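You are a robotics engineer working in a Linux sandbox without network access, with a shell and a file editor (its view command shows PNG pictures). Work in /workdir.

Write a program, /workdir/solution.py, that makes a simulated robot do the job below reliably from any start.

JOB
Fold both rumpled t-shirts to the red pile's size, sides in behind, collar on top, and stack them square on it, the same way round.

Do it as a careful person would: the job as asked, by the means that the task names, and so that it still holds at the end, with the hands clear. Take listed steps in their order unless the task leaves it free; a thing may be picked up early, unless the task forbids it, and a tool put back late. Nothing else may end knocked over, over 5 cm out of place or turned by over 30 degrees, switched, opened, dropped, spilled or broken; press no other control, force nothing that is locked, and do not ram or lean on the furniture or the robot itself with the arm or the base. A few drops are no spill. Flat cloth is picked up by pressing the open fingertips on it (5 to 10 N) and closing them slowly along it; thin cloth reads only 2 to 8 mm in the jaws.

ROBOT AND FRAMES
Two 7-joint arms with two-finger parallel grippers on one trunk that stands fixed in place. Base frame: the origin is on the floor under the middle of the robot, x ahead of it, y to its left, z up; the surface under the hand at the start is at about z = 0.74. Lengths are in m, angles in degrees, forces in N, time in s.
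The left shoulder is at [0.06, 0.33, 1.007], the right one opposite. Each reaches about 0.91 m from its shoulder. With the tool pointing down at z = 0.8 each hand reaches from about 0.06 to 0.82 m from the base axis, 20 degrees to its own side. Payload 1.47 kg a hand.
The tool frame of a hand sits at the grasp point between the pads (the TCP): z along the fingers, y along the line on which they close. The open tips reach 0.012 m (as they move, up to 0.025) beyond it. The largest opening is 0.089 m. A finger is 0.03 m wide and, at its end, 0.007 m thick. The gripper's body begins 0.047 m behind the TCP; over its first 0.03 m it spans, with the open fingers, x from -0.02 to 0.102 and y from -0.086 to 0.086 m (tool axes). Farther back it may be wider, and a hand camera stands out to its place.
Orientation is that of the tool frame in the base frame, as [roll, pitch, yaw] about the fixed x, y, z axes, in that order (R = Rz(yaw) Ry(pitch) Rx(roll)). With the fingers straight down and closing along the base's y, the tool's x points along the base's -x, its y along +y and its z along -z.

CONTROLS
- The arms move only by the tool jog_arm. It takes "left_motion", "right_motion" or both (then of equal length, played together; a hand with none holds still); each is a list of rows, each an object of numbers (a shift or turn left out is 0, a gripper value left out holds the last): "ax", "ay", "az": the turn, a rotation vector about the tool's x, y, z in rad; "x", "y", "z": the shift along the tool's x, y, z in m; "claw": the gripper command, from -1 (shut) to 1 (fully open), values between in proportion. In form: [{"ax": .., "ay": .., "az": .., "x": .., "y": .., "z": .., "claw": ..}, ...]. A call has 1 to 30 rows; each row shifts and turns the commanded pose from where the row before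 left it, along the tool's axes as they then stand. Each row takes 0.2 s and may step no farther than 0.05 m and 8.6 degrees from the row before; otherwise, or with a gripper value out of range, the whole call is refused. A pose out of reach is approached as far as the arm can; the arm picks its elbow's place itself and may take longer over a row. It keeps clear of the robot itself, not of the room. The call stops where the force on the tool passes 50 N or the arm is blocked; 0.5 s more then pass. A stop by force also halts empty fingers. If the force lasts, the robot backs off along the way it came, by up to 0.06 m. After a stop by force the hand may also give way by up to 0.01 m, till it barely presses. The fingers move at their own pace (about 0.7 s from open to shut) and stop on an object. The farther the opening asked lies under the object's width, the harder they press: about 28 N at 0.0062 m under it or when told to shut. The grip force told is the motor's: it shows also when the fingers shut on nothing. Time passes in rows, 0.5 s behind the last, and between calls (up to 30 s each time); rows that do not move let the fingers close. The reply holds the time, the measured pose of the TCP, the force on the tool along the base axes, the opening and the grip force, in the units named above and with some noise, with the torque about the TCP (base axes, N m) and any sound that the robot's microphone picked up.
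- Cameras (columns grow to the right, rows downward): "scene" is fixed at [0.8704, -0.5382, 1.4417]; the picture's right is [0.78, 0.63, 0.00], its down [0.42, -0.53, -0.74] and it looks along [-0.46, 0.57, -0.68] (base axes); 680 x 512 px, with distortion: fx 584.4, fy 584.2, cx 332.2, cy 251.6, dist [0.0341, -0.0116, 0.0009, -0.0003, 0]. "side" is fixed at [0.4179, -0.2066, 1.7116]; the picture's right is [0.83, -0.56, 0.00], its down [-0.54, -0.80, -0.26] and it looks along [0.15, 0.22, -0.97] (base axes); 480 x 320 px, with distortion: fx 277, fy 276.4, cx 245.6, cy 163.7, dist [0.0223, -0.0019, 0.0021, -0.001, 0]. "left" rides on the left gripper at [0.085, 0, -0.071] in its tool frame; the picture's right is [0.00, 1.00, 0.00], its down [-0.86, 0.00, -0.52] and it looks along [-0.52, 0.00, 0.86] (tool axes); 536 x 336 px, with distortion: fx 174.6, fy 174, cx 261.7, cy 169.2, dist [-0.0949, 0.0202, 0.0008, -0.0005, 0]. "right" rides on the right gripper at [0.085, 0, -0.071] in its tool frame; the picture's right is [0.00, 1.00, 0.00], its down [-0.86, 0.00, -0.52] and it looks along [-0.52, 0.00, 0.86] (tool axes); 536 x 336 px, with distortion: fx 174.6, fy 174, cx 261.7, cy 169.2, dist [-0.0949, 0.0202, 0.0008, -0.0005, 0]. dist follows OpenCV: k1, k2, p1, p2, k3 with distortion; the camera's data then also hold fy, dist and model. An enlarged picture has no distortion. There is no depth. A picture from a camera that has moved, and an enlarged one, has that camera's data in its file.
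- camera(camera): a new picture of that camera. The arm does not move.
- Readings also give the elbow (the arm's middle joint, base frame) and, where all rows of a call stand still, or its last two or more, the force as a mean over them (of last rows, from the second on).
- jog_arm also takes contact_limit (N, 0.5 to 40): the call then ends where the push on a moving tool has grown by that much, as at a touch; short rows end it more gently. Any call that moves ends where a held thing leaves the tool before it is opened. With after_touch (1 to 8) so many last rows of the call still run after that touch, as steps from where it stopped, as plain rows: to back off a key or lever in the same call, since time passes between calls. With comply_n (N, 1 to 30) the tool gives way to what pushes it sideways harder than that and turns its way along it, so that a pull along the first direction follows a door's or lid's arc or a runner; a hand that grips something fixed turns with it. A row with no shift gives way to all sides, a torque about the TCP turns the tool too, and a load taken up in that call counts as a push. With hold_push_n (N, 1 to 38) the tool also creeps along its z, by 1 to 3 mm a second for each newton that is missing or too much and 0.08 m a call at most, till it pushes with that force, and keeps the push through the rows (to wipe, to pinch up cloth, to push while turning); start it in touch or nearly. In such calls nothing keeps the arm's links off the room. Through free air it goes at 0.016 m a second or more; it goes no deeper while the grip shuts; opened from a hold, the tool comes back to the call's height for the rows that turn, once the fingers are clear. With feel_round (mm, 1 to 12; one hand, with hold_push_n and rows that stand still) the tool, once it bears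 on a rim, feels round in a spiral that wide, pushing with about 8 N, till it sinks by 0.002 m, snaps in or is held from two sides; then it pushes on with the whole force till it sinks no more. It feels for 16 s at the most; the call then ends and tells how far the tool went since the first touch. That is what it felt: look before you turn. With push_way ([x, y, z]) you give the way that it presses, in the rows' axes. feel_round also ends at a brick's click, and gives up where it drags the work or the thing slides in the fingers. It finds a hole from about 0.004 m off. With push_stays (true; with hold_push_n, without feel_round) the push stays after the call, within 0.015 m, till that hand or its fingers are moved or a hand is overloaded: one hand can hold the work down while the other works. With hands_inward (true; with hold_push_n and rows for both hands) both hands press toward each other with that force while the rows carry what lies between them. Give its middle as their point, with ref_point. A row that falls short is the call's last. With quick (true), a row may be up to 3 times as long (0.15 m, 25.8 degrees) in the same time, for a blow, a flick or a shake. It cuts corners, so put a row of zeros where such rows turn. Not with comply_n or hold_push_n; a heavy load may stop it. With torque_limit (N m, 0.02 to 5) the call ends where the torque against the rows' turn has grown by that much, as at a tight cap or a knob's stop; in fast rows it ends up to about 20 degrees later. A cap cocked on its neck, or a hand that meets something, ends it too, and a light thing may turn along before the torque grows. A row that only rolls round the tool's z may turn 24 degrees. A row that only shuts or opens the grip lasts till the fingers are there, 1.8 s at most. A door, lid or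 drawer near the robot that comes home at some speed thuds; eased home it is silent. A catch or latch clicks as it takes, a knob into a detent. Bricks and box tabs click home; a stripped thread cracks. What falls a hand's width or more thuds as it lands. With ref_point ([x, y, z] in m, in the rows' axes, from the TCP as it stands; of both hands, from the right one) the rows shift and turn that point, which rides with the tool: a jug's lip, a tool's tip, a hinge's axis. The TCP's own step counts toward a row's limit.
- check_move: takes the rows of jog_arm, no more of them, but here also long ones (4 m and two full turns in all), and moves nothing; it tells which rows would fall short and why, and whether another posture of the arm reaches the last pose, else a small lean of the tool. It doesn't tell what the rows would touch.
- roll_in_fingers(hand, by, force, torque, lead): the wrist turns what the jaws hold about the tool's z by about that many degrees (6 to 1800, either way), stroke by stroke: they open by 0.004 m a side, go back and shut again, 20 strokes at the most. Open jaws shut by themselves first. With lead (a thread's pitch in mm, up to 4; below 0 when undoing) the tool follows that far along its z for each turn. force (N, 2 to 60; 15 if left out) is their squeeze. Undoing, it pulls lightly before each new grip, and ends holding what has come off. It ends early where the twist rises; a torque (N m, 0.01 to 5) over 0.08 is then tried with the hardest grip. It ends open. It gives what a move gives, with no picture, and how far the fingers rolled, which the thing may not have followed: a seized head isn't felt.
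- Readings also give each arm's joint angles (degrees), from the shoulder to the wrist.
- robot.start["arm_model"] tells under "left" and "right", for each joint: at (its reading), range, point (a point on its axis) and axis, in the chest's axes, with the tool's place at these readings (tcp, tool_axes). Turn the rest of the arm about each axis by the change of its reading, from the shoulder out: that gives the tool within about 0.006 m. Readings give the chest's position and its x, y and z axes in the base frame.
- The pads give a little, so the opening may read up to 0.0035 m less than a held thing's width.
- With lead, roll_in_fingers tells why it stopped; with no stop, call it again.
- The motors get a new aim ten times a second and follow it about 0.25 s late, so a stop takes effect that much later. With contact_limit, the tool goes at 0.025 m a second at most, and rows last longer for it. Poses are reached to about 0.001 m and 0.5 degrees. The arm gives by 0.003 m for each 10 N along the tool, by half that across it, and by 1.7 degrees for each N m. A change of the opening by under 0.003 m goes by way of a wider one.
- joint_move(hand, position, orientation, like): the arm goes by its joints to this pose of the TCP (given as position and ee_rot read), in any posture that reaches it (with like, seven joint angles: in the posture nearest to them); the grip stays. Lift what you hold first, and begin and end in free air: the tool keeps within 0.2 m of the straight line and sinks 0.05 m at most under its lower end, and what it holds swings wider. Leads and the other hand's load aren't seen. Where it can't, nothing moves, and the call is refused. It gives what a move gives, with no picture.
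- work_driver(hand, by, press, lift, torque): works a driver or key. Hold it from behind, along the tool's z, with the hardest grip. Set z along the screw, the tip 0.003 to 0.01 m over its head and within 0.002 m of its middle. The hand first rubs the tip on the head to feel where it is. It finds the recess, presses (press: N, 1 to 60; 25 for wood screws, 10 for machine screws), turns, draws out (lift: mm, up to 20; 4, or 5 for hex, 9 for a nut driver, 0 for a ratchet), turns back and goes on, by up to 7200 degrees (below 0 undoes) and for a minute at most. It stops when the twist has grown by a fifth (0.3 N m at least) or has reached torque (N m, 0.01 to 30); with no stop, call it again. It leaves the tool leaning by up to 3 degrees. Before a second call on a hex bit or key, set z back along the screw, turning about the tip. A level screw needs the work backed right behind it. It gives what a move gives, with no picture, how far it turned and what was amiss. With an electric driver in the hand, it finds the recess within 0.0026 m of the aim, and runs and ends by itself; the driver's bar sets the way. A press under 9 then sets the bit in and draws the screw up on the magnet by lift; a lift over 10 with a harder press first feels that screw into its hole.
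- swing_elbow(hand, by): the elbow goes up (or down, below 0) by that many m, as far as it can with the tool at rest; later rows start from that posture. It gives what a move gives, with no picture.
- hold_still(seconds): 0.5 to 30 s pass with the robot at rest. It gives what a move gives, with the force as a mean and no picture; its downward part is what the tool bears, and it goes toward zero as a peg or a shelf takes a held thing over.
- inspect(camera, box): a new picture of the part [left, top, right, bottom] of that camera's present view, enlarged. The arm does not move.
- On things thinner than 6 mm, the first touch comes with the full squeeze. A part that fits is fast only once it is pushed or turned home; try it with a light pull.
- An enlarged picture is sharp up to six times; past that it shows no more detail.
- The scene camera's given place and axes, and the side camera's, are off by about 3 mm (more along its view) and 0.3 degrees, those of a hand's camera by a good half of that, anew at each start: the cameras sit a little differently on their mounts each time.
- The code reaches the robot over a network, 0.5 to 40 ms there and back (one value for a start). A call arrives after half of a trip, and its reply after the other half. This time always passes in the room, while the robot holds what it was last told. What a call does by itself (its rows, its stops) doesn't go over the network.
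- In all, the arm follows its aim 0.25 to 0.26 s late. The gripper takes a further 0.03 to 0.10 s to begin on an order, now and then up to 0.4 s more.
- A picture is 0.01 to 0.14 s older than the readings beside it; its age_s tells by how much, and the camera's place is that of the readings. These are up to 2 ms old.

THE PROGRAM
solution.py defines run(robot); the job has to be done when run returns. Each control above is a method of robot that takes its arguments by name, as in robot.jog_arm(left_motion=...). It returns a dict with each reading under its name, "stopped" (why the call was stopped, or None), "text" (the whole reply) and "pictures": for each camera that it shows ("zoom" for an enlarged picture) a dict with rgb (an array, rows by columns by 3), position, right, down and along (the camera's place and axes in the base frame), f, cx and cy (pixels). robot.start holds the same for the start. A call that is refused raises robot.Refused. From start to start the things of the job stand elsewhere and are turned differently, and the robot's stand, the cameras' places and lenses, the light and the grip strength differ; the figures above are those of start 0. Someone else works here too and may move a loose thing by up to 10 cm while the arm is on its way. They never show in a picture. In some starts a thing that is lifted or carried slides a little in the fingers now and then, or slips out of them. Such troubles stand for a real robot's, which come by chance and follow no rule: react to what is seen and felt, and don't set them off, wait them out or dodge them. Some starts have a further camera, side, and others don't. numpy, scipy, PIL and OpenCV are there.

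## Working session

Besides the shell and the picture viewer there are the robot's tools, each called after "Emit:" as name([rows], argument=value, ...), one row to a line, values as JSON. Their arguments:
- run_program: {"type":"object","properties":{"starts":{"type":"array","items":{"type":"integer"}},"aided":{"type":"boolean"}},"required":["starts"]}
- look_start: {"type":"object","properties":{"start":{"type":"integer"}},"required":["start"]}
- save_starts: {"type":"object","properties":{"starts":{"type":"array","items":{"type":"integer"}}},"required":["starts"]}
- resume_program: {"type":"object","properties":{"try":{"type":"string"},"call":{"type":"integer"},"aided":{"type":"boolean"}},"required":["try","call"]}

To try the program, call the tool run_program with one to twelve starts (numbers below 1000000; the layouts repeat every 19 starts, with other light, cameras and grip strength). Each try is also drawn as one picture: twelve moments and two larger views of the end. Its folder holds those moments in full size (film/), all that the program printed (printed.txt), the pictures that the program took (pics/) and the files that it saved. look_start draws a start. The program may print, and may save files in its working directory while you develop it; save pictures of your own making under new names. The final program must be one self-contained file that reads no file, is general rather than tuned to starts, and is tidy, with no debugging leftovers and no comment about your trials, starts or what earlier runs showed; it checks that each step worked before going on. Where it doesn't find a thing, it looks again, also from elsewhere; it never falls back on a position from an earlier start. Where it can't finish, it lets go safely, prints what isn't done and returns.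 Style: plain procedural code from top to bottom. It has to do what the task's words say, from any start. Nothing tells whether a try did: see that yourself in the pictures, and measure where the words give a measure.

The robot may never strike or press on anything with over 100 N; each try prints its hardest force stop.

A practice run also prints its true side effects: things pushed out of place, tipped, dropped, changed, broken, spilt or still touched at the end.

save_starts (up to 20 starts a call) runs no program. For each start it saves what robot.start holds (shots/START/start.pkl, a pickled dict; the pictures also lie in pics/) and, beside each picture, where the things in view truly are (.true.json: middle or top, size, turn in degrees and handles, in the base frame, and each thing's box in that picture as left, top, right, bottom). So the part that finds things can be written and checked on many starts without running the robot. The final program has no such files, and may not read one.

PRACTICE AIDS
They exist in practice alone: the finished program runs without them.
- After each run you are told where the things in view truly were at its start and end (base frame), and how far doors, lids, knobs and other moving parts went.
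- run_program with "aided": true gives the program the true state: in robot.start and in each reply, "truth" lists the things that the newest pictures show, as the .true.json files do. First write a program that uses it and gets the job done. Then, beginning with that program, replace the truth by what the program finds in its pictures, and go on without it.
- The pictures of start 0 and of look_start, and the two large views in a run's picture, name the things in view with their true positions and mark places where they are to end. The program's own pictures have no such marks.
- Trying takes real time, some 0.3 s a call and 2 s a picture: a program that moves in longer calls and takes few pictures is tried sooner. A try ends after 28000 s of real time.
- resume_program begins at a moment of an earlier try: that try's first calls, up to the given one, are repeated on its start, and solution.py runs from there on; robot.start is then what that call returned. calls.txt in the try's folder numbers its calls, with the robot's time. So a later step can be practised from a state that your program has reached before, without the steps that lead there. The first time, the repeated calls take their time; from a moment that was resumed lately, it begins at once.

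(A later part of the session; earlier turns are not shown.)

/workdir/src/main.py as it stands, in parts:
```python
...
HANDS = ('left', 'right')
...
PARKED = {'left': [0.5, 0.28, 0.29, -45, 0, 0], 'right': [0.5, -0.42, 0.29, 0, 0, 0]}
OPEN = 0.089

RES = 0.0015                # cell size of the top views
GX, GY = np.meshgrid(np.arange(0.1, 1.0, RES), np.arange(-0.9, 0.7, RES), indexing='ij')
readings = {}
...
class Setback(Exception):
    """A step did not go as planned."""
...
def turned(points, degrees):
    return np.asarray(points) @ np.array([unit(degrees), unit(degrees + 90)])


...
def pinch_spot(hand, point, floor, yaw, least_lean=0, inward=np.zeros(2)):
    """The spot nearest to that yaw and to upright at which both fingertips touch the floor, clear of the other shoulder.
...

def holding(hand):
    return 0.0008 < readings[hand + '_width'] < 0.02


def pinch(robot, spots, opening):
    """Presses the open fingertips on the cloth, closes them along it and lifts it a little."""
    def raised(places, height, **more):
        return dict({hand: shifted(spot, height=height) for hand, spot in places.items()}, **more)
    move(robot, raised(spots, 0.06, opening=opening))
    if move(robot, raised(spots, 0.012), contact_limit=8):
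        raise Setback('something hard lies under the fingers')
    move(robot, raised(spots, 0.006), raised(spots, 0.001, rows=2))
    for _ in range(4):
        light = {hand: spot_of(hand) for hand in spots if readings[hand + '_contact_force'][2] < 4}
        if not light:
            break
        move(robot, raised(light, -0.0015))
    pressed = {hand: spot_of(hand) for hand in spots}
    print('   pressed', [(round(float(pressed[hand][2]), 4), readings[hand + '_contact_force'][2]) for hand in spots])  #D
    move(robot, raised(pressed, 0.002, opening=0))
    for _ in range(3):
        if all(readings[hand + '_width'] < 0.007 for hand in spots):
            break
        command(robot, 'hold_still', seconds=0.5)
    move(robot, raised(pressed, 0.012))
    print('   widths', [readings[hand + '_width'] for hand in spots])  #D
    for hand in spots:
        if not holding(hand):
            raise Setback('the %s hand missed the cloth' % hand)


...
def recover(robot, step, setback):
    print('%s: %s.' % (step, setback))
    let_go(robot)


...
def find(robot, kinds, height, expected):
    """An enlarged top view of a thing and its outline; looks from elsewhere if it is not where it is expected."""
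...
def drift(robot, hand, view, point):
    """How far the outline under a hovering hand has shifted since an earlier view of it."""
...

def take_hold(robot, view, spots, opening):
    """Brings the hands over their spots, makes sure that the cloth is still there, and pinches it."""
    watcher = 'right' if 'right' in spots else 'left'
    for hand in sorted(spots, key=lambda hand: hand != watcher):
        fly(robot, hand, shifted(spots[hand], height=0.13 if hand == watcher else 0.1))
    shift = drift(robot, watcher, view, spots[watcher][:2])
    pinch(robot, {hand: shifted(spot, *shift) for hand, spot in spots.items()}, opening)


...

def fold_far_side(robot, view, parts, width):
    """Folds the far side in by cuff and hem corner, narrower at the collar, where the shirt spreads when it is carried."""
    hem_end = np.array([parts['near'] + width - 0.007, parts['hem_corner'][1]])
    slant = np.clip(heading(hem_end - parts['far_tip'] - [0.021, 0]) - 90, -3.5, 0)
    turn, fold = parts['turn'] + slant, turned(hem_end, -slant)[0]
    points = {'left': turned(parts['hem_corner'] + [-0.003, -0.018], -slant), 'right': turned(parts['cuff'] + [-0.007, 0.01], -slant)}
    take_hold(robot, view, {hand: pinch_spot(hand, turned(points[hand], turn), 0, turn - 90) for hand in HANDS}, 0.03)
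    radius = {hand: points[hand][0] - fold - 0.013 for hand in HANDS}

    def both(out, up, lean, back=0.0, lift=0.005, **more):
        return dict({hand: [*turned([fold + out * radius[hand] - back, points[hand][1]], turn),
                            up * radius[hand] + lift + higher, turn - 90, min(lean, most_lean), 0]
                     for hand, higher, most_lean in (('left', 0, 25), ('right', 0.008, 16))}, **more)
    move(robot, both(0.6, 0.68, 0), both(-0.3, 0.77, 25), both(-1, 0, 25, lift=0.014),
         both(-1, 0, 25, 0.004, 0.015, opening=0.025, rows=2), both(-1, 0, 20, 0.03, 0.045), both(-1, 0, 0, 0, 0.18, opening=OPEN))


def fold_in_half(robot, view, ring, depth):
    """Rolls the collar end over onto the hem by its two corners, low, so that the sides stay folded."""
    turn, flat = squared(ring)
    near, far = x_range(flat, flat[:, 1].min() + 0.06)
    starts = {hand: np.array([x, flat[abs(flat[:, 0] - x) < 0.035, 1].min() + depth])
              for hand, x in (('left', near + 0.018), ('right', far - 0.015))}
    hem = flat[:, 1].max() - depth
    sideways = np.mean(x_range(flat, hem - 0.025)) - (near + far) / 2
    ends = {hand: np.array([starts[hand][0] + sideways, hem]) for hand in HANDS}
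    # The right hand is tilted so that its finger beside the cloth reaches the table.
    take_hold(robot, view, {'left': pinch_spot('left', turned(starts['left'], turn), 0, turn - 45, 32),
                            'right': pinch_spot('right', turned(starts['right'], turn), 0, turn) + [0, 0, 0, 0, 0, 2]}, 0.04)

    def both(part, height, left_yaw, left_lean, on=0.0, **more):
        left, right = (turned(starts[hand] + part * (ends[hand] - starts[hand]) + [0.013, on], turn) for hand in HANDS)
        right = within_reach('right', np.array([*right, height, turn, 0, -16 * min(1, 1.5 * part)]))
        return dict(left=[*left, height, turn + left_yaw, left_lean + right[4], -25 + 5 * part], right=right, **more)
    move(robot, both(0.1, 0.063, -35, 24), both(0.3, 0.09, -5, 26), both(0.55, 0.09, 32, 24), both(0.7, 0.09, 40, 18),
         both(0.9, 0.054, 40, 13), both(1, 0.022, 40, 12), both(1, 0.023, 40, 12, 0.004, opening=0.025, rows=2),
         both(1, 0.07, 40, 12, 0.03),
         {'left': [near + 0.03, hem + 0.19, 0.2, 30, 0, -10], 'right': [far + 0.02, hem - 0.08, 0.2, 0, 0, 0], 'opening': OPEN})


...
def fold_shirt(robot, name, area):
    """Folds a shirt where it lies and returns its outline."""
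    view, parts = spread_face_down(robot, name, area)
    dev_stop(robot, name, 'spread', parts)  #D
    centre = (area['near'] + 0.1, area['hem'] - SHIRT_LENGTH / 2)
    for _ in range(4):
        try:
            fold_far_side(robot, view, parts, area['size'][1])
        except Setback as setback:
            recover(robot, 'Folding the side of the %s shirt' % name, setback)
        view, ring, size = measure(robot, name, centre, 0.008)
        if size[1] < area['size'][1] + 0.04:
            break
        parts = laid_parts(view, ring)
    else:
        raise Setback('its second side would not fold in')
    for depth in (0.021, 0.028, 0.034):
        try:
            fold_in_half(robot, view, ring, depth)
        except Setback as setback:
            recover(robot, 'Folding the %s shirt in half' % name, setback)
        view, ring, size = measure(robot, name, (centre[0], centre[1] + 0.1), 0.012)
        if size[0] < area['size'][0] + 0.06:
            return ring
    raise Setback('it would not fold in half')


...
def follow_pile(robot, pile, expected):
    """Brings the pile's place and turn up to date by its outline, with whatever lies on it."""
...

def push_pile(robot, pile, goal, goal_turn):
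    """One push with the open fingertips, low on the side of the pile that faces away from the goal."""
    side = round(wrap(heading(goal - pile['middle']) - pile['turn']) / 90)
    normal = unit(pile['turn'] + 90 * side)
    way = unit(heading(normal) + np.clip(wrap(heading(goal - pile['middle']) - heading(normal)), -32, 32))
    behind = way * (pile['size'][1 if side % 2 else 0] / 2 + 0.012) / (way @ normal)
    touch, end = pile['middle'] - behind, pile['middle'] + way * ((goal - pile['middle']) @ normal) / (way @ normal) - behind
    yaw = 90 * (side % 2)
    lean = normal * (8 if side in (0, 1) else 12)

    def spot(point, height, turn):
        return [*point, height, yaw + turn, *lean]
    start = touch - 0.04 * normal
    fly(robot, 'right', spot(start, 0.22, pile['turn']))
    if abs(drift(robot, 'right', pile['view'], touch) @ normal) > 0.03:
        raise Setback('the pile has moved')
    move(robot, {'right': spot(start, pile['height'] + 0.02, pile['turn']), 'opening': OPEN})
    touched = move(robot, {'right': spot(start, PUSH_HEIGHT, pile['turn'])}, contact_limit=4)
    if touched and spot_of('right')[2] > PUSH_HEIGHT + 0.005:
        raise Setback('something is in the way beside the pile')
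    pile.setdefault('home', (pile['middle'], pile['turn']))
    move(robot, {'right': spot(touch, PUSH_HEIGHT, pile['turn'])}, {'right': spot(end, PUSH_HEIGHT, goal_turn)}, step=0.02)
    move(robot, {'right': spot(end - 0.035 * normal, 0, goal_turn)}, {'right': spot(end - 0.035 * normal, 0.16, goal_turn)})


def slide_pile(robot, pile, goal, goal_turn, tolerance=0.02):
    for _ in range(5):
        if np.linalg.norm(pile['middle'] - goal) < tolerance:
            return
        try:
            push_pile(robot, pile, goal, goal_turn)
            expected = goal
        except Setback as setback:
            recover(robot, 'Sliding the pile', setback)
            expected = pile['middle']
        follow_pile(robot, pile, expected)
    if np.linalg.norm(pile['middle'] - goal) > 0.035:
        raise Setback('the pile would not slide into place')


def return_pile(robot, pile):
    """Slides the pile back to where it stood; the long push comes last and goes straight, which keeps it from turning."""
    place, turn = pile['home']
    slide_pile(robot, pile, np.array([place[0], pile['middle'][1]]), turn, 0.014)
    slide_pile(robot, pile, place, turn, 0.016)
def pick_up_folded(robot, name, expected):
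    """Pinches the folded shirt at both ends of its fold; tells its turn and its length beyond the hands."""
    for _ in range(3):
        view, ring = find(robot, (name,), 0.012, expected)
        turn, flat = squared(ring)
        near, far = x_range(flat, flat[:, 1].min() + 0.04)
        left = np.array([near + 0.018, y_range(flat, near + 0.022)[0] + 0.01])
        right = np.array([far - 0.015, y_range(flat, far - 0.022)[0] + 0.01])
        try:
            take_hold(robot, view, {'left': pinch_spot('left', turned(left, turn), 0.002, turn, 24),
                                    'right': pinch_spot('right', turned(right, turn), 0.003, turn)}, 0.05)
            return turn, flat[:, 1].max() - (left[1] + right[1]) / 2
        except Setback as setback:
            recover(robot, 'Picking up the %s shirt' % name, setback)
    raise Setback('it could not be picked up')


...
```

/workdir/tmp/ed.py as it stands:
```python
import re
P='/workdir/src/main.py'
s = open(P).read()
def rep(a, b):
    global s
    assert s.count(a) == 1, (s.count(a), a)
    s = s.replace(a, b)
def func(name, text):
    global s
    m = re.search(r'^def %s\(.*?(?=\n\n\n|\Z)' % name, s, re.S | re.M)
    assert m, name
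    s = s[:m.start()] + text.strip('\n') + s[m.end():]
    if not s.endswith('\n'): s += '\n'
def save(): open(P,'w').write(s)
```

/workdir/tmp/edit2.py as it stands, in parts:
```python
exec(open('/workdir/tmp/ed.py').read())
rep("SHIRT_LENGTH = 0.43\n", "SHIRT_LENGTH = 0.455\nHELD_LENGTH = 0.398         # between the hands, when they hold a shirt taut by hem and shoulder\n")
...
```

```bash
cd /workdir; cat > tmp/e7.py <<'EOF'
exec(open('/workdir/tmp/ed.py').read())
# A
rep("def push_pile(robot, pile, goal, goal_turn):", "def push_pile(robot, pile, goal, goal_turn, in_doubt):")
rep("""    if abs(drift(robot, 'right', pile['view'], touch) @ normal) > 0.03:
""", """    if in_doubt and abs(drift(robot, 'right', dict(pile['view'], kinds=pile['kinds'][-1:]), touch) @ normal) > 0.03:
""")
func('slide_pile', '''
def slide_pile(robot, pile, goal, goal_turn, tolerance=0.02):
    """Pushes the pile until it stands at the goal; its place is in doubt unless it was seen there twice."""
    in_doubt = True
    for _ in range(6):
        before = pile['middle']
        if np.linalg.norm(before - goal) < tolerance:
            return
        try:
            push_pile(robot, pile, goal, goal_turn, in_doubt)
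            expected = goal
        except Setback as setback:
            recover(robot, 'Sliding the pile', setback)
            expected = before
        follow_pile(robot, pile, expected)
        in_doubt = np.linalg.norm(pile['middle'] - before) > 0.01
    if np.linalg.norm(pile['middle'] - goal) > 0.035:
        raise Setback('the pile would not slide into place')
''')
# B
rep("OPEN = 0.089\n", "OPEN = 0.089\nLAYER_IN_JAWS = 0.0008      # the least opening that one pinched layer of cloth leaves\n")
rep("""def holding(hand):
    return 0.0008 < readings[hand + '_width'] < 0.02""", """def holding(hand, layers=1):
    return layers * LAYER_IN_JAWS < readings[hand + '_width'] < 0.02""")
rep("def pinch(robot, spots, opening):", "def pinch(robot, spots, opening, layers):")
rep("""        if not holding(hand):
            raise Setback('the %s hand missed the cloth' % hand)""", """        if not holding(hand, layers):
            raise Setback('the %s hand got too little of the cloth' % hand)""")
rep("def take_hold(robot, view, spots, opening):", "def take_hold(robot, view, spots, opening, layers=1):")
rep("for hand, spot in spots.items()}, opening)", "for hand, spot in spots.items()}, opening, layers)")
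save()
EOF
python3 tmp/e7.py; cat tmp/wid.py; python3 tmp/wid.py '035_*'
```

```text
import sys,glob,re
rows={k:[] for k in('far','half','pick')}
for pat in sys.argv[1:]:
  for r in sorted(glob.glob('/workdir/runs/'+pat)):
    N=open(r+'/notes.txt').read().split('\n'); st=None; nm=''
    for i,l in enumerate(N):
        if 'laid:' in l: st='far'
        if l.startswith('  hang'): st=None; nm=l.split()[1][0]
        if l.startswith('   size'): st='half' if float(l.split('[')[1].split()[1].strip(']'))>0.35 else 'pick'
        if l.startswith('   widths') and st:
            w=eval(l[10:]); nxt=[x for x in N[i:] if x.startswith(('   size','   stacked'))]
            rows[st].append((w,nm,r.split('start')[-1],N[i-1][11:],nxt[0][3:] if nxt else ''))
for k in rows:
    print('==',k,len(rows[k]))
    for h in (0,1):
        print(' hand',h,' '.join('%d'%round(x[0][h]*1e4) for x in sorted(rows[k],key=lambda x:x[0][h])))
        for x in sorted(rows[k],key=lambda x:x[0][h])[:5]: print('     ',x)
== far 27
 hand 0 0 3 7 15 16 22 22 23 23 23 24 24 24 24 25 25 25 25 25 25 25 25 26 26 26 27 29
      ([0.0, 0.002], 'c', '916905', '[(0.0022, 6.3), (0.0023, 4.3)]', 'size cream [0.326 0.45 ] fill 0.76')
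      ([0.0003, 0.002], 'c', '916905', '[(0.0022, 4.1), (0.002, 4.3)]', 'size cream [0.327 0.448] fill 0.76')
      ([0.0007, 0.0018], 'c', '102237', '[(0.002, 5.1), (0.0022, 4.7)]', 'size cream [0.326 0.45 ] fill 0.75')
      ([0.0015, 0.0021], 'c', '916905', '[(0.0026, 4.3), (0.0021, 5.5)]', 'size cream [0.179 0.447] fill 0.88')
      ([0.0016, 0.0022], 'c', '102237', '[(0.0022, 7.4), (0.0019, 5.3)]', 'size cream [0.175 0.45 ] fill 0.86')
 hand 1 18 18 18 18 18 20 20 20 20 21 22 22 22 23 23 24 24 24 24 24 25 25 26 26 26 28 30
      ([0.0007, 0.0018], 'c', '102237', '[(0.002, 5.1), (0.0022, 4.7)]', 'size cream [0.326 0.45 ] fill 0.75')
      ([0.0025, 0.0018], 'c', '183160', '[(0.0022, 6.0), (0.0022, 4.2)]', 'size cream [0.179 0.455] fill 0.91')
      ([0.0022, 0.0018], 'c', '587457', '[(0.0022, 5.5), (0.002, 6.0)]', 'size cream [0.188 0.451] fill 0.88')
      ([0.0023, 0.0018], 'c', '716412', '[(0.0022, 4.9), (0.002, 5.3)]', 'size cream [0.176 0.449] fill 0.91')
      ([0.0025, 0.0018], 'y', '716412', '[(0.0021, 4.0), (0.0022, 4.6)]', 'size yellow [0.183 0.453] fill 0.88')
== half 24
 hand 0 28 30 30 31 31 31 31 32 32 32 32 32 33 33 33 33 34 35 37 37 37 38 38 44
      ([0.0028, 0.0034], 'y', '827229', '[(0.0044, 4.8), (0.0026, 5.6)]', 'size yellow [0.182 0.219] fill 0.88')
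      ([0.003, 0.0044], 'y', '587457', '[(0.0052, 4.6), (0.0021, 4.8)]', 'size yellow [0.2   0.219] fill 0.85')
      ([0.003, 0.0033], 'y', '947899', '[(0.0046, 5.3), (0.0027, 4.5)]', 'size yellow [0.183 0.215] fill 0.89')
      ([0.0031, 0.0043], 'c', '102237', '[(0.0052, 4.5), (0.0019, 5.7)]', 'size cream [0.18  0.212] fill 0.90')
      ([0.0031, 0.0052], 'c', '47753', '[(0.0054, 5.8), (0.0023, 5.7)]', 'size cream [0.183 0.206] fill 0.94')
 hand 1 13 28 29 32 33 33 34 35 35 36 37 37 37 38 39 40 40 42 42 43 43 43 44 52
      ([0.0032, 0.0013], 'c', '947899', '[(0.0049, 5.2), (0.0028, 5.1)]', 'size cream [0.178 0.219] fill 0.93')
      ([0.0037, 0.0028], 'c', '605866', '[(0.0047, 4.3), (0.0021, 5.6)]', 'size cream [0.192 0.214] fill 0.92')
      ([0.0035, 0.0029], 'c', '732179', '[(0.004, 4.1), (0.0023, 4.8)]', 'size cream [0.188 0.224] fill 0.88')
      ([0.0031, 0.0032], 'y', '732179', '[(0.0048, 5.0), (0.0019, 6.1)]', 'size yellow [0.184 0.22 ] fill 0.88')
      ([0.0044, 0.0033], 'c', '327665', '[(0.0053, 5.1), (0.0022, 5.4)]', 'size cream [0.184 0.222] fill 0.90')
== pick 24
 hand 0 52 57 59 59 60 61 63 64 64 65 66 67 67 67 67 67 67 68 69 70 72 72 74 76
      ([0.0052, 0.0069], 'c', '2460', '[(0.002, 6.1), (0.0054, 4.2)]', 'stacked cream [-0.113 -0.093] [0.109 0.103] middle [-0.004  0.004]')
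      ([0.0057, 0.0078], 'c', '827229', '[(0.0017, 5.0), (0.0053, 4.1)]', 'stacked cream [-0.103 -0.1  ] [0.115 0.098] middle [0.005 0.   ]')
      ([0.0059, 0.0059], 'y', '47753', '[(0.0013, 4.4), (0.005, 4.7)]', 'stacked yellow [-0.101 -0.09 ] [0.118 0.105] middle [0.011 0.004]')
      ([0.0059, 0.006], 'y', '605866', '[(0.0024, 4.0), (0.0051, 4.5)]', 'stacked yellow [-0.102 -0.097] [0.117 0.098] middle [0.007 0.002]')
      ([0.006, 0.0069], 'c', '916905', '[(0.0004, 4.7), (0.0054, 5.3)]', 'stacked cream [-0.107 -0.094] [0.111 0.099] middle [0.002 0.001]')
 hand 1 59 60 61 66 67 67 68 68 68 69 69 69 69 69 70 73 73 75 76 76 78 79 80 81
      ([0.0059, 0.0059], 'y', '47753', '[(0.0013, 4.4), (0.005, 4.7)]', 'stacked yellow [-0.101 -0.09 ] [0.118 0.105] middle [0.011 0.004]')
      ([0.0059, 0.006], 'y', '605866', '[(0.0024, 4.0), (0.0051, 4.5)]', 'stacked yellow [-0.102 -0.097] [0.117 0.098] middle [0.007 0.002]')
      ([0.0064, 0.0061], 'y', '102237', '[(0.0031, 4.3), (0.0058, 5.2)]', 'stacked yellow [-0.104 -0.098] [0.116 0.095] middle [0.007 0.002]')
      ([0.0067, 0.0066], 'y', '947899', '[(0.0035, 5.0), (0.0055, 4.6)]', 'stacked yellow [-0.11  -0.099] [0.106 0.093] middle [ 0.    -0.001]')
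      ([0.0065, 0.0067], 'y', '183160', '[(0.0051, 4.3), (0.0054, 4.6)]', 'stacked yellow [-0.104 -0.091] [0.112 0.102] middle [0.003 0.006]')
```

```bash
cd /workdir; cp src/main_v6.py src/main.py; cat > tmp/e7.py <<'EOF'
exec(open('/workdir/tmp/ed.py').read())
# A
rep("def push_pile(robot, pile, goal, goal_turn):", "def push_pile(robot, pile, goal, goal_turn, in_doubt):")
rep("""    if abs(drift(robot, 'right', pile['view'], touch) @ normal) > 0.03:
""", """    if in_doubt and abs(drift(robot, 'right', dict(pile['view'], kinds=pile['kinds'][-1:]), touch) @ normal) > 0.03:
""")
func('slide_pile', '''
def slide_pile(robot, pile, goal, goal_turn, tolerance=0.02):
    """Pushes the pile until it stands at the goal. Its place is in doubt unless it was seen there twice."""
    in_doubt = True
    for _ in range(6):
        before = pile['middle']
        if np.linalg.norm(before - goal) < tolerance:
            return
        try:
            push_pile(robot, pile, goal, goal_turn, in_doubt)
            expected = goal
        except Setback as setback:
            recover(robot, 'Sliding the pile', setback)
            expected = before
        follow_pile(robot, pile, expected)
        in_doubt = np.linalg.norm(pile['middle'] - before) > 0.01
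    if np.linalg.norm(pile['middle'] - goal) > 0.035:
        raise Setback('the pile would not slide into place')
''')
# B
rep("OPEN = 0.089\n", "OPEN = 0.089\nANY_CLOTH = 0.0008          # the jaws shut farther than this only when they are empty\n")
rep("""def holding(hand):
    return 0.0008 < readings[hand + '_width'] < 0.02""", """def holding(hand, thickness=ANY_CLOTH):
    return thickness < readings[hand + '_width'] < 0.02""")
rep("def pinch(robot, spots, opening):", "def pinch(robot, spots, opening, thickness):")
rep('closes them along it and lifts it a little."""', 'closes them along it and lifts it a little; it must be so thick."""')
rep("""        if not holding(hand):
            raise Setback('the %s hand missed the cloth' % hand)""", """        if not holding(hand, thickness):
            raise Setback('the %s hand got too little of the cloth' % hand)""")
rep("def take_hold(robot, view, spots, opening):", "def take_hold(robot, view, spots, opening, thickness=ANY_CLOTH):")
rep("for hand, spot in spots.items()}, opening)", "for hand, spot in spots.items()}, opening, thickness)")
rep("def fold_in_half(robot, view, ring, depth):", "def fold_in_half(robot, view, ring, depth, thickness):")
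rep("""0, turn) + [0, 0, 0, 0, 0, 2]}, 0.04)""", """0, turn) + [0, 0, 0, 0, 0, 2]},
              0.04, thickness)""")
rep("""    for depth in (0.021, 0.028, 0.034):
        try:
            fold_in_half(robot, view, ring, depth)""", """    for depth, thickness in ((0.021, 0.0022), (0.028, 0.0022), (0.034, 0.0018), (0.028, ANY_CLOTH)):
        try:
            fold_in_half(robot, view, ring, depth, thickness)""")
rep("""    for _ in range(3):
        view, ring = find(robot, (name,), 0.012, expected)
""", """    for thickness in (0.004, 0.004, 0.003, 0.002):
        view, ring = find(robot, (name,), 0.012, expected)
""")
rep("0.003, turn)}, 0.05)", "0.003, turn)}, 0.05, thickness)")
# C
rep("def fold_far_side(robot, view, parts, width):", "def fold_far_side(robot, view, parts, width, deeper):")
rep("""    points = {'left': turned(parts['hem_corner'] + [-0.003, -0.018], -slant), 'right': turned(parts['cuff'] + [-0.007, 0.01], -slant)}
    take_hold(robot, view, {hand: pinch_spot(hand, turned(points[hand], turn), 0, turn - 90) for hand in HANDS}, 0.03)
    radius = {hand: points[hand][0] - fold - 0.013 for hand in HANDS}
""", """    points = {'left': turned(parts['hem_corner'] + [-0.003 - deeper, -0.018], -slant),
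              'right': turned(parts['cuff'] + [-0.007 - deeper, 0.01], -slant)}
    take_hold(robot, view, {hand: pinch_spot(hand, turned(points[hand], turn), 0, turn - 90) for hand in HANDS},
              0.03 + 2 * deeper)
    radius = {hand: points[hand][0] - fold - 0.013 - deeper for hand in HANDS}
""")
rep("""    for _ in range(4):
        try:
            fold_far_side(robot, view, parts, area['size'][1])""", """    for deeper in (0, 0.003, 0.005, 0.007, 0):
        try:
            fold_far_side(robot, view, parts, area['size'][1], deeper)""")
save()
EOF
python3 tmp/e7.py; diff src/main_v6.py src/main.py | head -120; grep -n -B6 -A6 "missed" runs/035_start916905/notes.txt runs/035_start102237/notes.txt | cut -c1-220
```

```text
32a33
> ANY_CLOTH = 0.0008          # the jaws shut farther than this only when they are empty
402,403c403,404
< def holding(hand):
<     return 0.0008 < readings[hand + '_width'] < 0.02
---
> def holding(hand, thickness=ANY_CLOTH):
>     return thickness < readings[hand + '_width'] < 0.02
406,407c407,408
< def pinch(robot, spots, opening):
<     """Presses the open fingertips on the cloth, closes them along it and lifts it a little."""
---
> def pinch(robot, spots, opening, thickness):
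>     """Presses the open fingertips on the cloth, closes them along it and lifts it a little; it must be so thick."""
429,430c430,431
<         if not holding(hand):
<             raise Setback('the %s hand missed the cloth' % hand)
---
>         if not holding(hand, thickness):
>             raise Setback('the %s hand got too little of the cloth' % hand)
504c505
< def take_hold(robot, view, spots, opening):
---
> def take_hold(robot, view, spots, opening, thickness=ANY_CLOTH):
510c511
<     pinch(robot, {hand: shifted(spot, *shift) for hand, spot in spots.items()}, opening)
---
>     pinch(robot, {hand: shifted(spot, *shift) for hand, spot in spots.items()}, opening, thickness)
609c610
< def fold_far_side(robot, view, parts, width):
---
> def fold_far_side(robot, view, parts, width, deeper):
614,616c615,619
<     points = {'left': turned(parts['hem_corner'] + [-0.003, -0.018], -slant), 'right': turned(parts['cuff'] + [-0.007, 0.01], -slant)}
<     take_hold(robot, view, {hand: pinch_spot(hand, turned(points[hand], turn), 0, turn - 90) for hand in HANDS}, 0.03)
<     radius = {hand: points[hand][0] - fold - 0.013 for hand in HANDS}
---
>     points = {'left': turned(parts['hem_corner'] + [-0.003 - deeper, -0.018], -slant),
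>               'right': turned(parts['cuff'] + [-0.007 - deeper, 0.01], -slant)}
>     take_hold(robot, view, {hand: pinch_spot(hand, turned(points[hand], turn), 0, turn - 90) for hand in HANDS},
>               0.03 + 2 * deeper)
>     radius = {hand: points[hand][0] - fold - 0.013 - deeper for hand in HANDS}
626c629
< def fold_in_half(robot, view, ring, depth):
---
> def fold_in_half(robot, view, ring, depth, thickness):
637c640,641
<                             'right': pinch_spot('right', turned(starts['right'], turn), 0, turn) + [0, 0, 0, 0, 0, 2]}, 0.04)
---
>                             'right': pinch_spot('right', turned(starts['right'], turn), 0, turn) + [0, 0, 0, 0, 0, 2]},
>               0.04, thickness)
662c666
<     for _ in range(4):
---
>     for deeper in (0, 0.003, 0.005, 0.007, 0):
664c668
<             fold_far_side(robot, view, parts, area['size'][1])
---
>             fold_far_side(robot, view, parts, area['size'][1], deeper)
673c677
<     for depth in (0.021, 0.028, 0.034):
---
>     for depth, thickness in ((0.021, 0.0022), (0.028, 0.0022), (0.034, 0.0018), (0.028, ANY_CLOTH)):
675c679
<             fold_in_half(robot, view, ring, depth)
---
>             fold_in_half(robot, view, ring, depth, thickness)
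703c707
< def push_pile(robot, pile, goal, goal_turn):
---
> def push_pile(robot, pile, goal, goal_turn, in_doubt):
717c721
<     if abs(drift(robot, 'right', pile['view'], touch) @ normal) > 0.03:
---
>     if in_doubt and abs(drift(robot, 'right', dict(pile['view'], kinds=pile['kinds'][-1:]), touch) @ normal) > 0.03:
729,730c733,737
<     for _ in range(5):
<         if np.linalg.norm(pile['middle'] - goal) < tolerance:
---
>     """Pushes the pile until it stands at the goal. Its place is in doubt unless it was seen there twice."""
>     in_doubt = True
>     for _ in range(6):
>         before = pile['middle']
>         if np.linalg.norm(before - goal) < tolerance:
733c740
<             push_pile(robot, pile, goal, goal_turn)
---
>             push_pile(robot, pile, goal, goal_turn, in_doubt)
737c744
<             expected = pile['middle']
---
>             expected = before
738a746
>         in_doubt = np.linalg.norm(pile['middle'] - before) > 0.01
752c760
<     for _ in range(3):
---
>     for thickness in (0.004, 0.004, 0.003, 0.002):
760c768
<                                     'right': pinch_spot('right', turned(right, turn), 0.003, turn)}, 0.05)
---
>                                     'right': pinch_spot('right', turned(right, turn), 0.003, turn)}, 0.05, thickness)
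runs/035_start916905/notes.txt-22-   neckline 0.49
runs/035_start916905/notes.txt-23-   far side: slants 0.007 -0.003 cuff 0.064 True
runs/035_start916905/notes.txt-24-   laid: turn -0.0 length 0.454 width 0.257 near 0.405 hem 0.031 tips [[0.031, 0.003], [0.133, 0.0]] cuff [0.321 0.118] up False neat True
runs/035_start916905/notes.txt-25-   drift right [ 0.718 -0.295] [0.003 0.   ] match 0.98
runs/035_start916905/notes.txt-26-   pressed [(0.0022, 6.3), (0.0023, 4.3)]
runs/035_start916905/notes.txt-27-   widths [0.0, 0.002]
runs/035_start916905/notes.txt:28:Folding the side of the cream shirt: the left hand missed the cloth.
runs/035_start916905/notes.txt-29-   size cream [0.326 0.45 ] fill 0.76
runs/035_start916905/notes.txt-30-   neckline 0.47
runs/035_start916905/notes.txt-31-   far side: slants 0.009 -0.002 cuff 0.069 True
runs/035_start916905/notes.txt-32-   laid: turn -1.4 length 0.450 width 0.255 near 0.418 hem 0.045 tips [[0.033, 0.002], [0.136, 0.0]] cuff [0.324 0.114] up False neat True
runs/035_start916905/notes.txt-33-   drift right [ 0.728 -0.299] [ 0.003  -0.0015] match 0.99
runs/035_start916905/notes.txt-34-   pressed [(0.0022, 4.1), (0.002, 4.3)]
runs/035_start916905/notes.txt-35-   widths [0.0003, 0.002]
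runs/035_start916905/notes.txt:36:Folding the side of the cream shirt: the left hand missed the cloth.
runs/035_start916905/notes.txt-37-   size cream [0.327 0.448] fill 0.76
runs/035_start916905/notes.txt-38-   neckline 0.49
runs/035_start916905/notes.txt-39-   far side: slants 0.009 0.000 cuff 0.069 True
runs/035_start916905/notes.txt-40-   laid: turn -1.5 length 0.448 width 0.256 near 0.428 hem 0.047 tips [[0.035, 0.0], [0.137, 0.0]] cuff [0.325 0.114] up False neat True
runs/035_start916905/notes.txt-41-   drift right [ 0.739 -0.297] [ 0.003  -0.0015] match 0.99
runs/035_start916905/notes.txt-42-   pressed [(0.0026, 4.3), (0.0021, 5.5)]
--
runs/035_start102237/notes.txt-22-   neckline 0.47
runs/035_start102237/notes.txt-23-   far side: slants 0.009 -0.003 cuff 0.065 True
runs/035_start102237/notes.txt-24-   laid: turn -1.0 length 0.454 width 0.254 near 0.407 hem 0.038 tips [[0.027, 0.003], [0.131, 0.0]] cuff [0.319 0.117] up False neat True
runs/035_start102237/notes.txt-25-   drift right [ 0.714 -0.301] [0.003 0.   ] match 0.99
runs/035_start102237/notes.txt-26-   pressed [(0.002, 5.1), (0.0022, 4.7)]
runs/035_start102237/notes.txt-27-   widths [0.0007, 0.0018]
runs/035_start102237/notes.txt:28:Folding the side of the cream shirt: the left hand missed the cloth.
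runs/035_start102237/notes.txt-29-   size cream [0.326 0.45 ] fill 0.75
runs/035_start102237/notes.txt-30-   neckline 0.44
runs/035_start102237/notes.txt-31-   far side: slants 0.007 -0.001 cuff 0.068 True
runs/035_start102237/notes.txt-32-   laid: turn -1.6 length 0.450 width 0.255 near 0.416 hem 0.044 tips [[0.028, 0.002], [0.134, 0.0]] cuff [0.323 0.114] up False neat True
runs/035_start102237/notes.txt-33-   drift right [ 0.723 -0.303] [ 0.0045 -0.0015] match 0.99
runs/035_start102237/notes.txt-34-   pressed [(0.0022, 7.4), (0.0019, 5.3)]
```

```bash
cd /workdir; ls runs/035_start916905/pics | grep png | sed -n 8,40p | tr '\n' ' '; cat tmp/pick.py; grep -n -A3 "" runs/035_start916905/log.txt | grep -v '^--' | awk 'NR>0' | sed -n 1,5p >/dev/null; awk '/^(jog_arm|joint_move|camera|inspect|hold)/{n++} n>=78 && n<=98 {print n": "$0}' runs/035_start916905/log.txt | cut -c1-170
```

```text
012_left.png 013_zoom.png 016_right.png 017_zoom.png 021_left.png 033_right.png 046_scene.png 051_right.png 052_zoom.png 056_right.png 070_scene.png 075_right.png 076_zoom.png 080_right.png 097_right.png 098_zoom.png 102_right.png 117_right.png 118_zoom.png 122_right.png 135_right.png 136_zoom.png 139_right.png 151_right.png 152_zoom.png 154_right.png 155_zoom.png 158_right.png 165_right.png 166_zoom.png 168_right.png 169_zoom.png 172_right.png import sys,glob; sys.path.insert(0,'/workdir/tmp')
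from geo import *
# pick.py "box" res cols z run:pic run:pic ...
box=eval(sys.argv[1]); res=float(sys.argv[2]); cols=int(sys.argv[3]); z=float(sys.argv[4])
ims=[];lab=[]
for a in sys.argv[5:]:
    r,ps=a.split(':')
    for p in ps.split(','):
        f=glob.glob('/workdir/runs/%s/pics/%03d_*.png'%(r,int(p)))[0]
        ims.append(top(load(f),*box,z,res)); lab.append(r.split('start')[-1]+':'+p)
mont(ims,cols,'/workdir/tmp/a.png',1,lab)
78: inspect right t=-1.0 real=1128
79: joint_move right t=121.6 real=1130
79:     l [0.5, 0.28, 0.29, -45.1, 0.212, 0.07] F=[0.2, -0.1, 0.5] w=0.0889 q=[14, -7, -7, 110, -1, 77, -38]
79:     r [0.728, -0.3, 0.13, -93.4, -0.194, 0.112] F=[-0.5, 0.1, -0.1] w=0.0887 q=[3, 45, -1, 64, 1, 72, 96]
80: joint_move left t=124.3 real=1132
80:     l [0.673, -0.017, 0.1, -93.697, 0.773, -0.451] F=[-0.1, 0.0, 0.2] w=0.0889 q=[29, 57, 1, 48, 0, 74, -64]
80:     r [0.727, -0.299, 0.13, -93.3, -0.194, 0.111] F=[0.5, -0.4, 0.3] w=0.0887 q=[3, 45, -1, 64, 1, 72, 95]
81: camera right t=-1.0 real=1135
82: jog_arm 2 t=126.0 real=1136
82:     l [0.676, -0.02, 0.061, -93.6, 0.399, -0.025] F=[-0.5, 0.1, -0.5] w=0.0298 q=[29, 61, 1, 47, -1, 72, -64]
82:     r [0.733, -0.301, 0.06, -93.6, 0.087, -0.206] F=[-0.5, -0.4, 0.3] w=0.0295 q=[4, 49, -2, 68, 1, 63, 96]
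83: jog_arm 2 t=128.5 real=1142
83:     l [0.676, -0.02, 0.011, -93.3, -0.294, 0.117] F=[-0.4, -0.1, 0.0] w=0.0298 q=[29, 65, 1, 47, -1, 68, -63]
83:     r [0.73, -0.301, 0.012, -93.6, 0.087, -0.206] F=[-0.6, -0.1, -0.6] w=0.0295 q=[4, 52, -2, 70, 1, 57, 96]
84: jog_arm 3 t=129.7 real=1159
84:     l [0.677, -0.019, 0.002, -93.7, -0.106, -0.093] F=[-0.1, 0.3, 2.5] w=0.0298 q=[29, 66, 1, 48, -1, 66, -64]
84:     r [0.731, -0.3, 0.002, -93.6, 0.131, 0.493] F=[-0.7, 0.0, 3.1] w=0.0295 q=[3, 53, -1, 70, 2, 56, 95]
85: jog_arm 1 t=130.4 real=1169
85:     l [0.677, -0.02, 0.002, -93.7, -0.106, -0.093] F=[0.0, 0.1, 4.1] w=0.0298 q=[29, 66, 1, 48, -1, 66, -64]
85:     r [0.731, -0.3, 0.002, -93.6, 0.125, 0.393] F=[-0.8, -0.8, 4.3] w=0.0299 q=[3, 54, -2, 70, 2, 56, 95]
86: jog_arm 1 t=131.6 real=1189
86:     l [0.676, -0.02, 0.002, -93.7, -0.106, -0.093] F=[0.0, -0.3, 3.3] w=0.0003 q=[29, 65, 1, 49, -1, 66, -64]
86:     r [0.73, -0.3, 0.002, -93.6, 0.125, 0.393] F=[0.2, -0.3, 3.1] w=0.0020 q=[3, 53, -2, 70, 2, 56, 95]
87: jog_arm 1 t=132.3 real=1205
87:     l [0.677, -0.019, 0.012, -93.7, -0.206, -0.087] F=[0.1, 0.7, -0.4] w=0.0003 q=[29, 65, 1, 48, -1, 68, -64]
87:     r [0.73, -0.301, 0.012, -93.6, 0.025, 0.399] F=[0.3, -0.3, -0.2] w=0.0020 q=[3, 52, -2, 70, 2, 57, 95]
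88: jog_arm 1 t=133.2 real=1219
88:     l [0.678, -0.02, 0.028, -93.7, -0.113, -0.193] F=[0.3, -0.1, 0.6] w=0.0003 q=[29, 64, 1, 47, -1, 69, -64]
88:     r [0.73, -0.301, 0.028, -93.6, 0.125, 0.393] F=[-0.3, -0.1, 0.7] w=0.0020 q=[3, 51, -2, 70, 2, 59, 95]
89: jog_arm 1 t=134.4 real=1230
89:     l [0.677, -0.019, 0.026, -93.7, -0.106, -0.093] F=[0.0, 0.7, 0.4] w=0.0399 q=[29, 63, 1, 48, -1, 68, -64]
89:     r [0.73, -0.301, 0.027, -93.6, 0.125, 0.393] F=[1.0, -0.2, 0.4] w=0.0401 q=[3, 51, -2, 70, 2, 59, 95]
90: jog_arm 5 t=136.7 real=1232
90:     l [0.677, -0.019, 0.2, -93.686, 5.025, -2.832] F=[-1.7, -0.4, 1.1] w=0.0399 q=[29, 50, 2, 45, -2, 79, -64]
90:     r [0.732, -0.299, 0.2, -93.6, 0.025, 0.399] F=[-1.2, -0.8, 0.6] w=0.0401 q=[4, 46, -2, 51, 2, 84, 95]
91: jog_arm 1 t=138.7 real=1233
91:     l [0.677, -0.001, 0.2, -93.723, 4.259, -2.283] F=[0.0, 0.2, 0.2] w=0.0883 q=[27, 48, 2, 48, -2, 79, -65]
91:     r [0.729, -0.302, 0.202, -93.6, -0.293, 0.119] F=[0.0, 0.0, -0.3] w=0.0888 q=[4, 46, -3, 51, 2, 84, 95]
92: joint_move left t=140.7 real=1235
92:     l [0.5, 0.28, 0.291, -44.9, 0.071, -0.212] F=[-0.8, -0.1, -0.5] w=0.0883 q=[15, -7, -8, 110, -1, 77, -38]
92:     r [0.73, -0.302, 0.201, -93.6, -0.293, 0.119] F=[-0.8, -1.1, -0.2] w=0.0888 q=[4, 46, -3, 50, 2, 84, 95]
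93: joint_move right t=143.0 real=1237
93:     l [0.5, 0.28, 0.29, -45.0, -0.071, -0.212] F=[-0.9, 0.3, 0.3] w=0.0883 q=[15, -7, -8, 110, -1, 77, -38]
93:     r [0.5, -0.198, 0.455, 0.085, 8.6, -0.186] F=[1.3, -0.6, 0.9] w=0.0888 q=[7, -5, 11, 82, -2, 95, 17]
94: camera right t=-1.0 real=1238
95: inspect right t=-1.0 real=1239
96: joint_move right t=145.3 real=1241
96:     l [0.5, 0.28, 0.291, -45.0, -0.0, -0.141] F=[0.4, 0.8, 0.2] w=0.0883 q=[15, -7, -8, 110, -1, 77, -38]
96:     r [0.74, -0.297, 0.129, -93.6, -0.106, -0.094] F=[0.2, -0.1, 0.3] w=0.0888 q=[4, 48, -1, 58, 1, 74, 96]
97: joint_move left t=147.3 real=1243
97:     l [0.683, -0.017, 0.1, -93.387, 1.644, -0.999] F=[0.7, -1.7, 0.3] w=0.0883 q=[29, 58, 1, 45, -1, 74, -64]
97:     r [0.739, -0.297, 0.13, -93.5, -0.006, -0.1] F=[-0.5, -0.3, 0.1] w=0.0888 q=[4, 48, -1, 58, 1, 74, 96]
98: camera right t=-1.0 real=1245
```

```bash
cd /workdir; python3 tmp/pick.py "(0.60,0.78,-0.12,0.08)" 0.0005 4 0.746 035_start916905:76,98,118 035_start827229:81 035_start183160:81 035_start587457:81 035_start716412:81 035_start102237:76 2>&1 | tail -3; ls runs/035_start{183160,587457,716412,102237}/pics | grep zoom.png | tr '\n' ' '
```

```text
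    f=glob.glob('/workdir/runs/%s/pics/%03d_*.png'%(r,int(p)))[0]
      ~~~~~~~~~~~~~~~~~~~~~~~~~~~~~~~~~~~~~~~~~~~~~~~~~~~~~~~~^^^
IndexError: list index out of range
010_zoom.png 017_zoom.png 024_zoom.png 058_zoom.png 080_zoom.png 102_zoom.png 121_zoom.png 139_zoom.png 142_zoom.png 153_zoom.png 163_zoom.png 166_zoom.png 191_zoom.png 202_zoom.png 208_zoom.png 213_zoom.png 245_zoom.png 261_zoom.png 276_zoom.png 279_zoom.png 289_zoom.png 292_zoom.png 310_zoom.png 320_zoom.png 329_zoom.png 011_zoom.png 017_zoom.png 024_zoom.png 060_zoom.png 084_zoom.png 103_zoom.png 120_zoom.png 123_zoom.png 134_zoom.png 144_zoom.png 147_zoom.png 169_zoom.png 180_zoom.png 186_zoom.png 191_zoom.png 223_zoom.png 240_zoom.png 254_zoom.png 257_zoom.png 267_zoom.png 270_zoom.png 287_zoom.png 297_zoom.png 307_zoom.png 011_zoom.png 017_zoom.png 024_zoom.png 058_zoom.png 082_zoom.png 100_zoom.png 119_zoom.png 122_zoom.png 133_zoom.png 143_zoom.png 146_zoom.png 167_zoom.png 178_zoom.png 184_zoom.png 189_zoom.png 223_zoom.png 239_zoom.png 254_zoom.png 257_zoom.png 267_zoom.png 270_zoom.png 294_zoom.png 304_zoom.png 314_zoom.png 011_zoom.png 017_zoom.png 024_zoom.png 060_zoom.png 084_zoom.png 102_zoom.png 119_zoom.png 122_zoom.png 133_zoom.png 143_zoom.png 146_zoom.png 167_zoom.png 178_zoom.png 184_zoom.png 189_zoom.png 219_zoom.png 235_zoom.png 251_zoom.png 254_zoom.png 264_zoom.png 267_zoom.png 288_zoom.png 298_zoom.png 307_zoom.png 
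```

View /workdir/tmp/a.png

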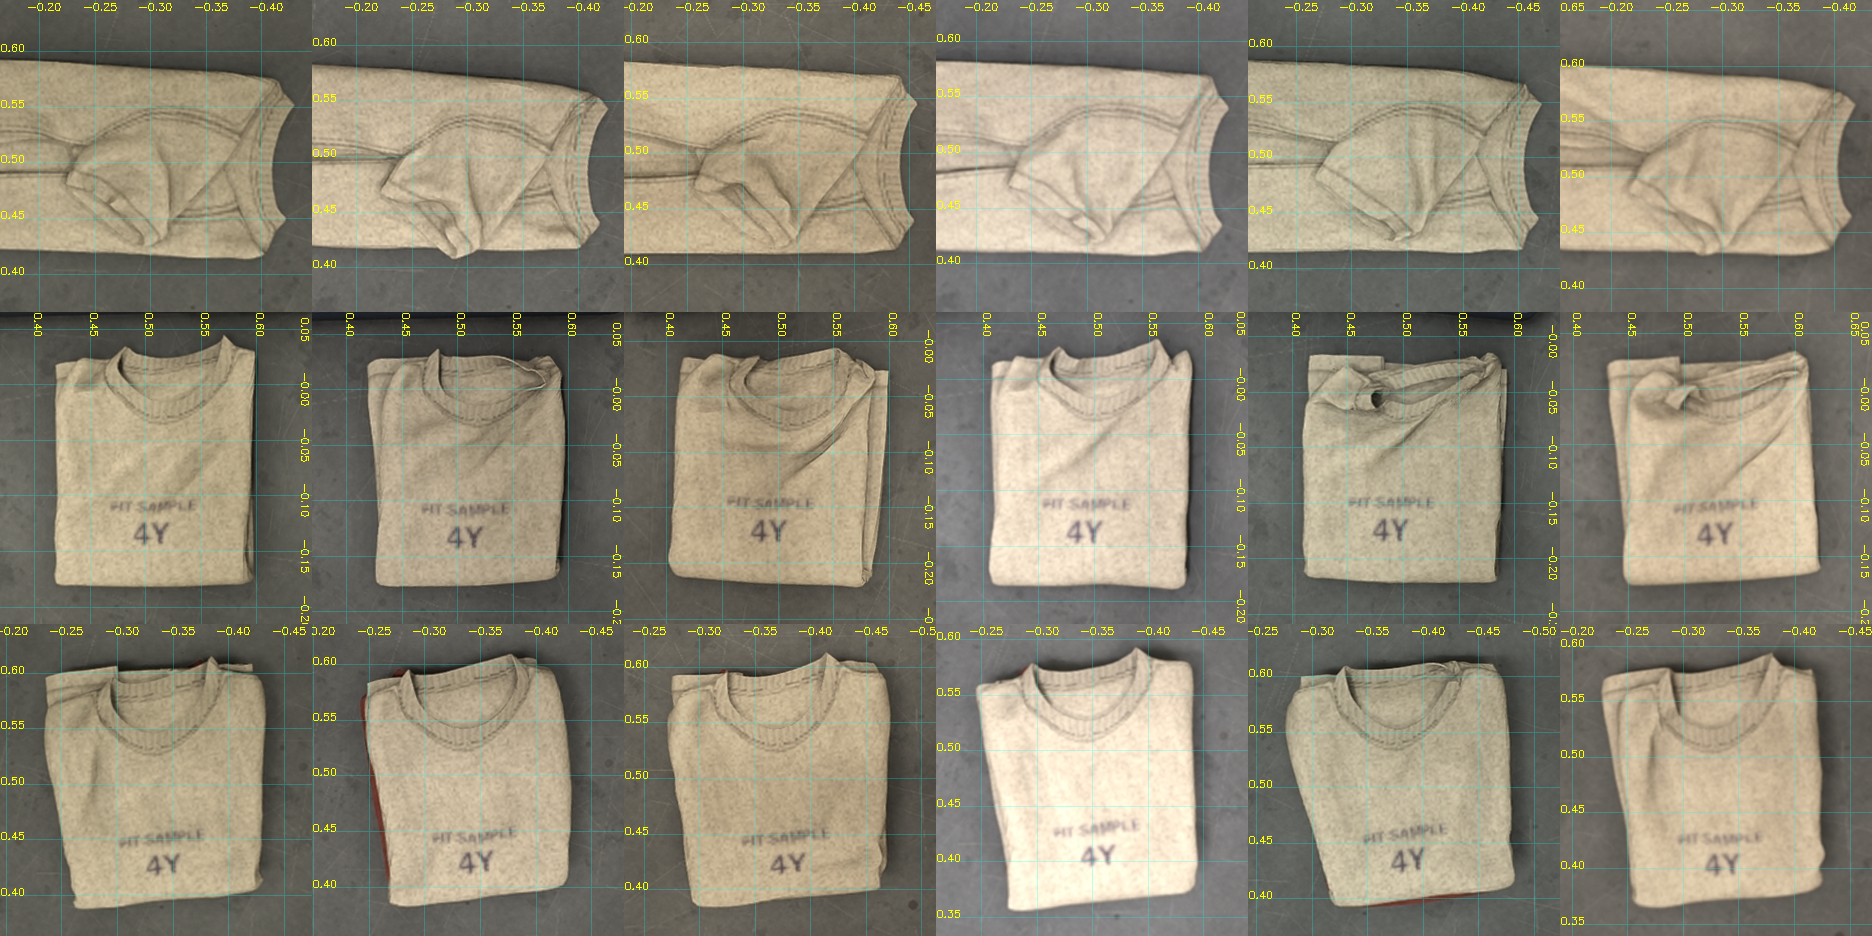

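```bash
cd /workdir; python3 tmp/pick.py "(0.60,0.78,-0.12,0.08)" 0.0005 4 0.746 035_start916905:76,98,118 035_start827229:81 035_start183160:84 035_start587457:82 035_start716412:84 035_start102237:80 2>&1 | tail -3
```

```text
(no output)
```

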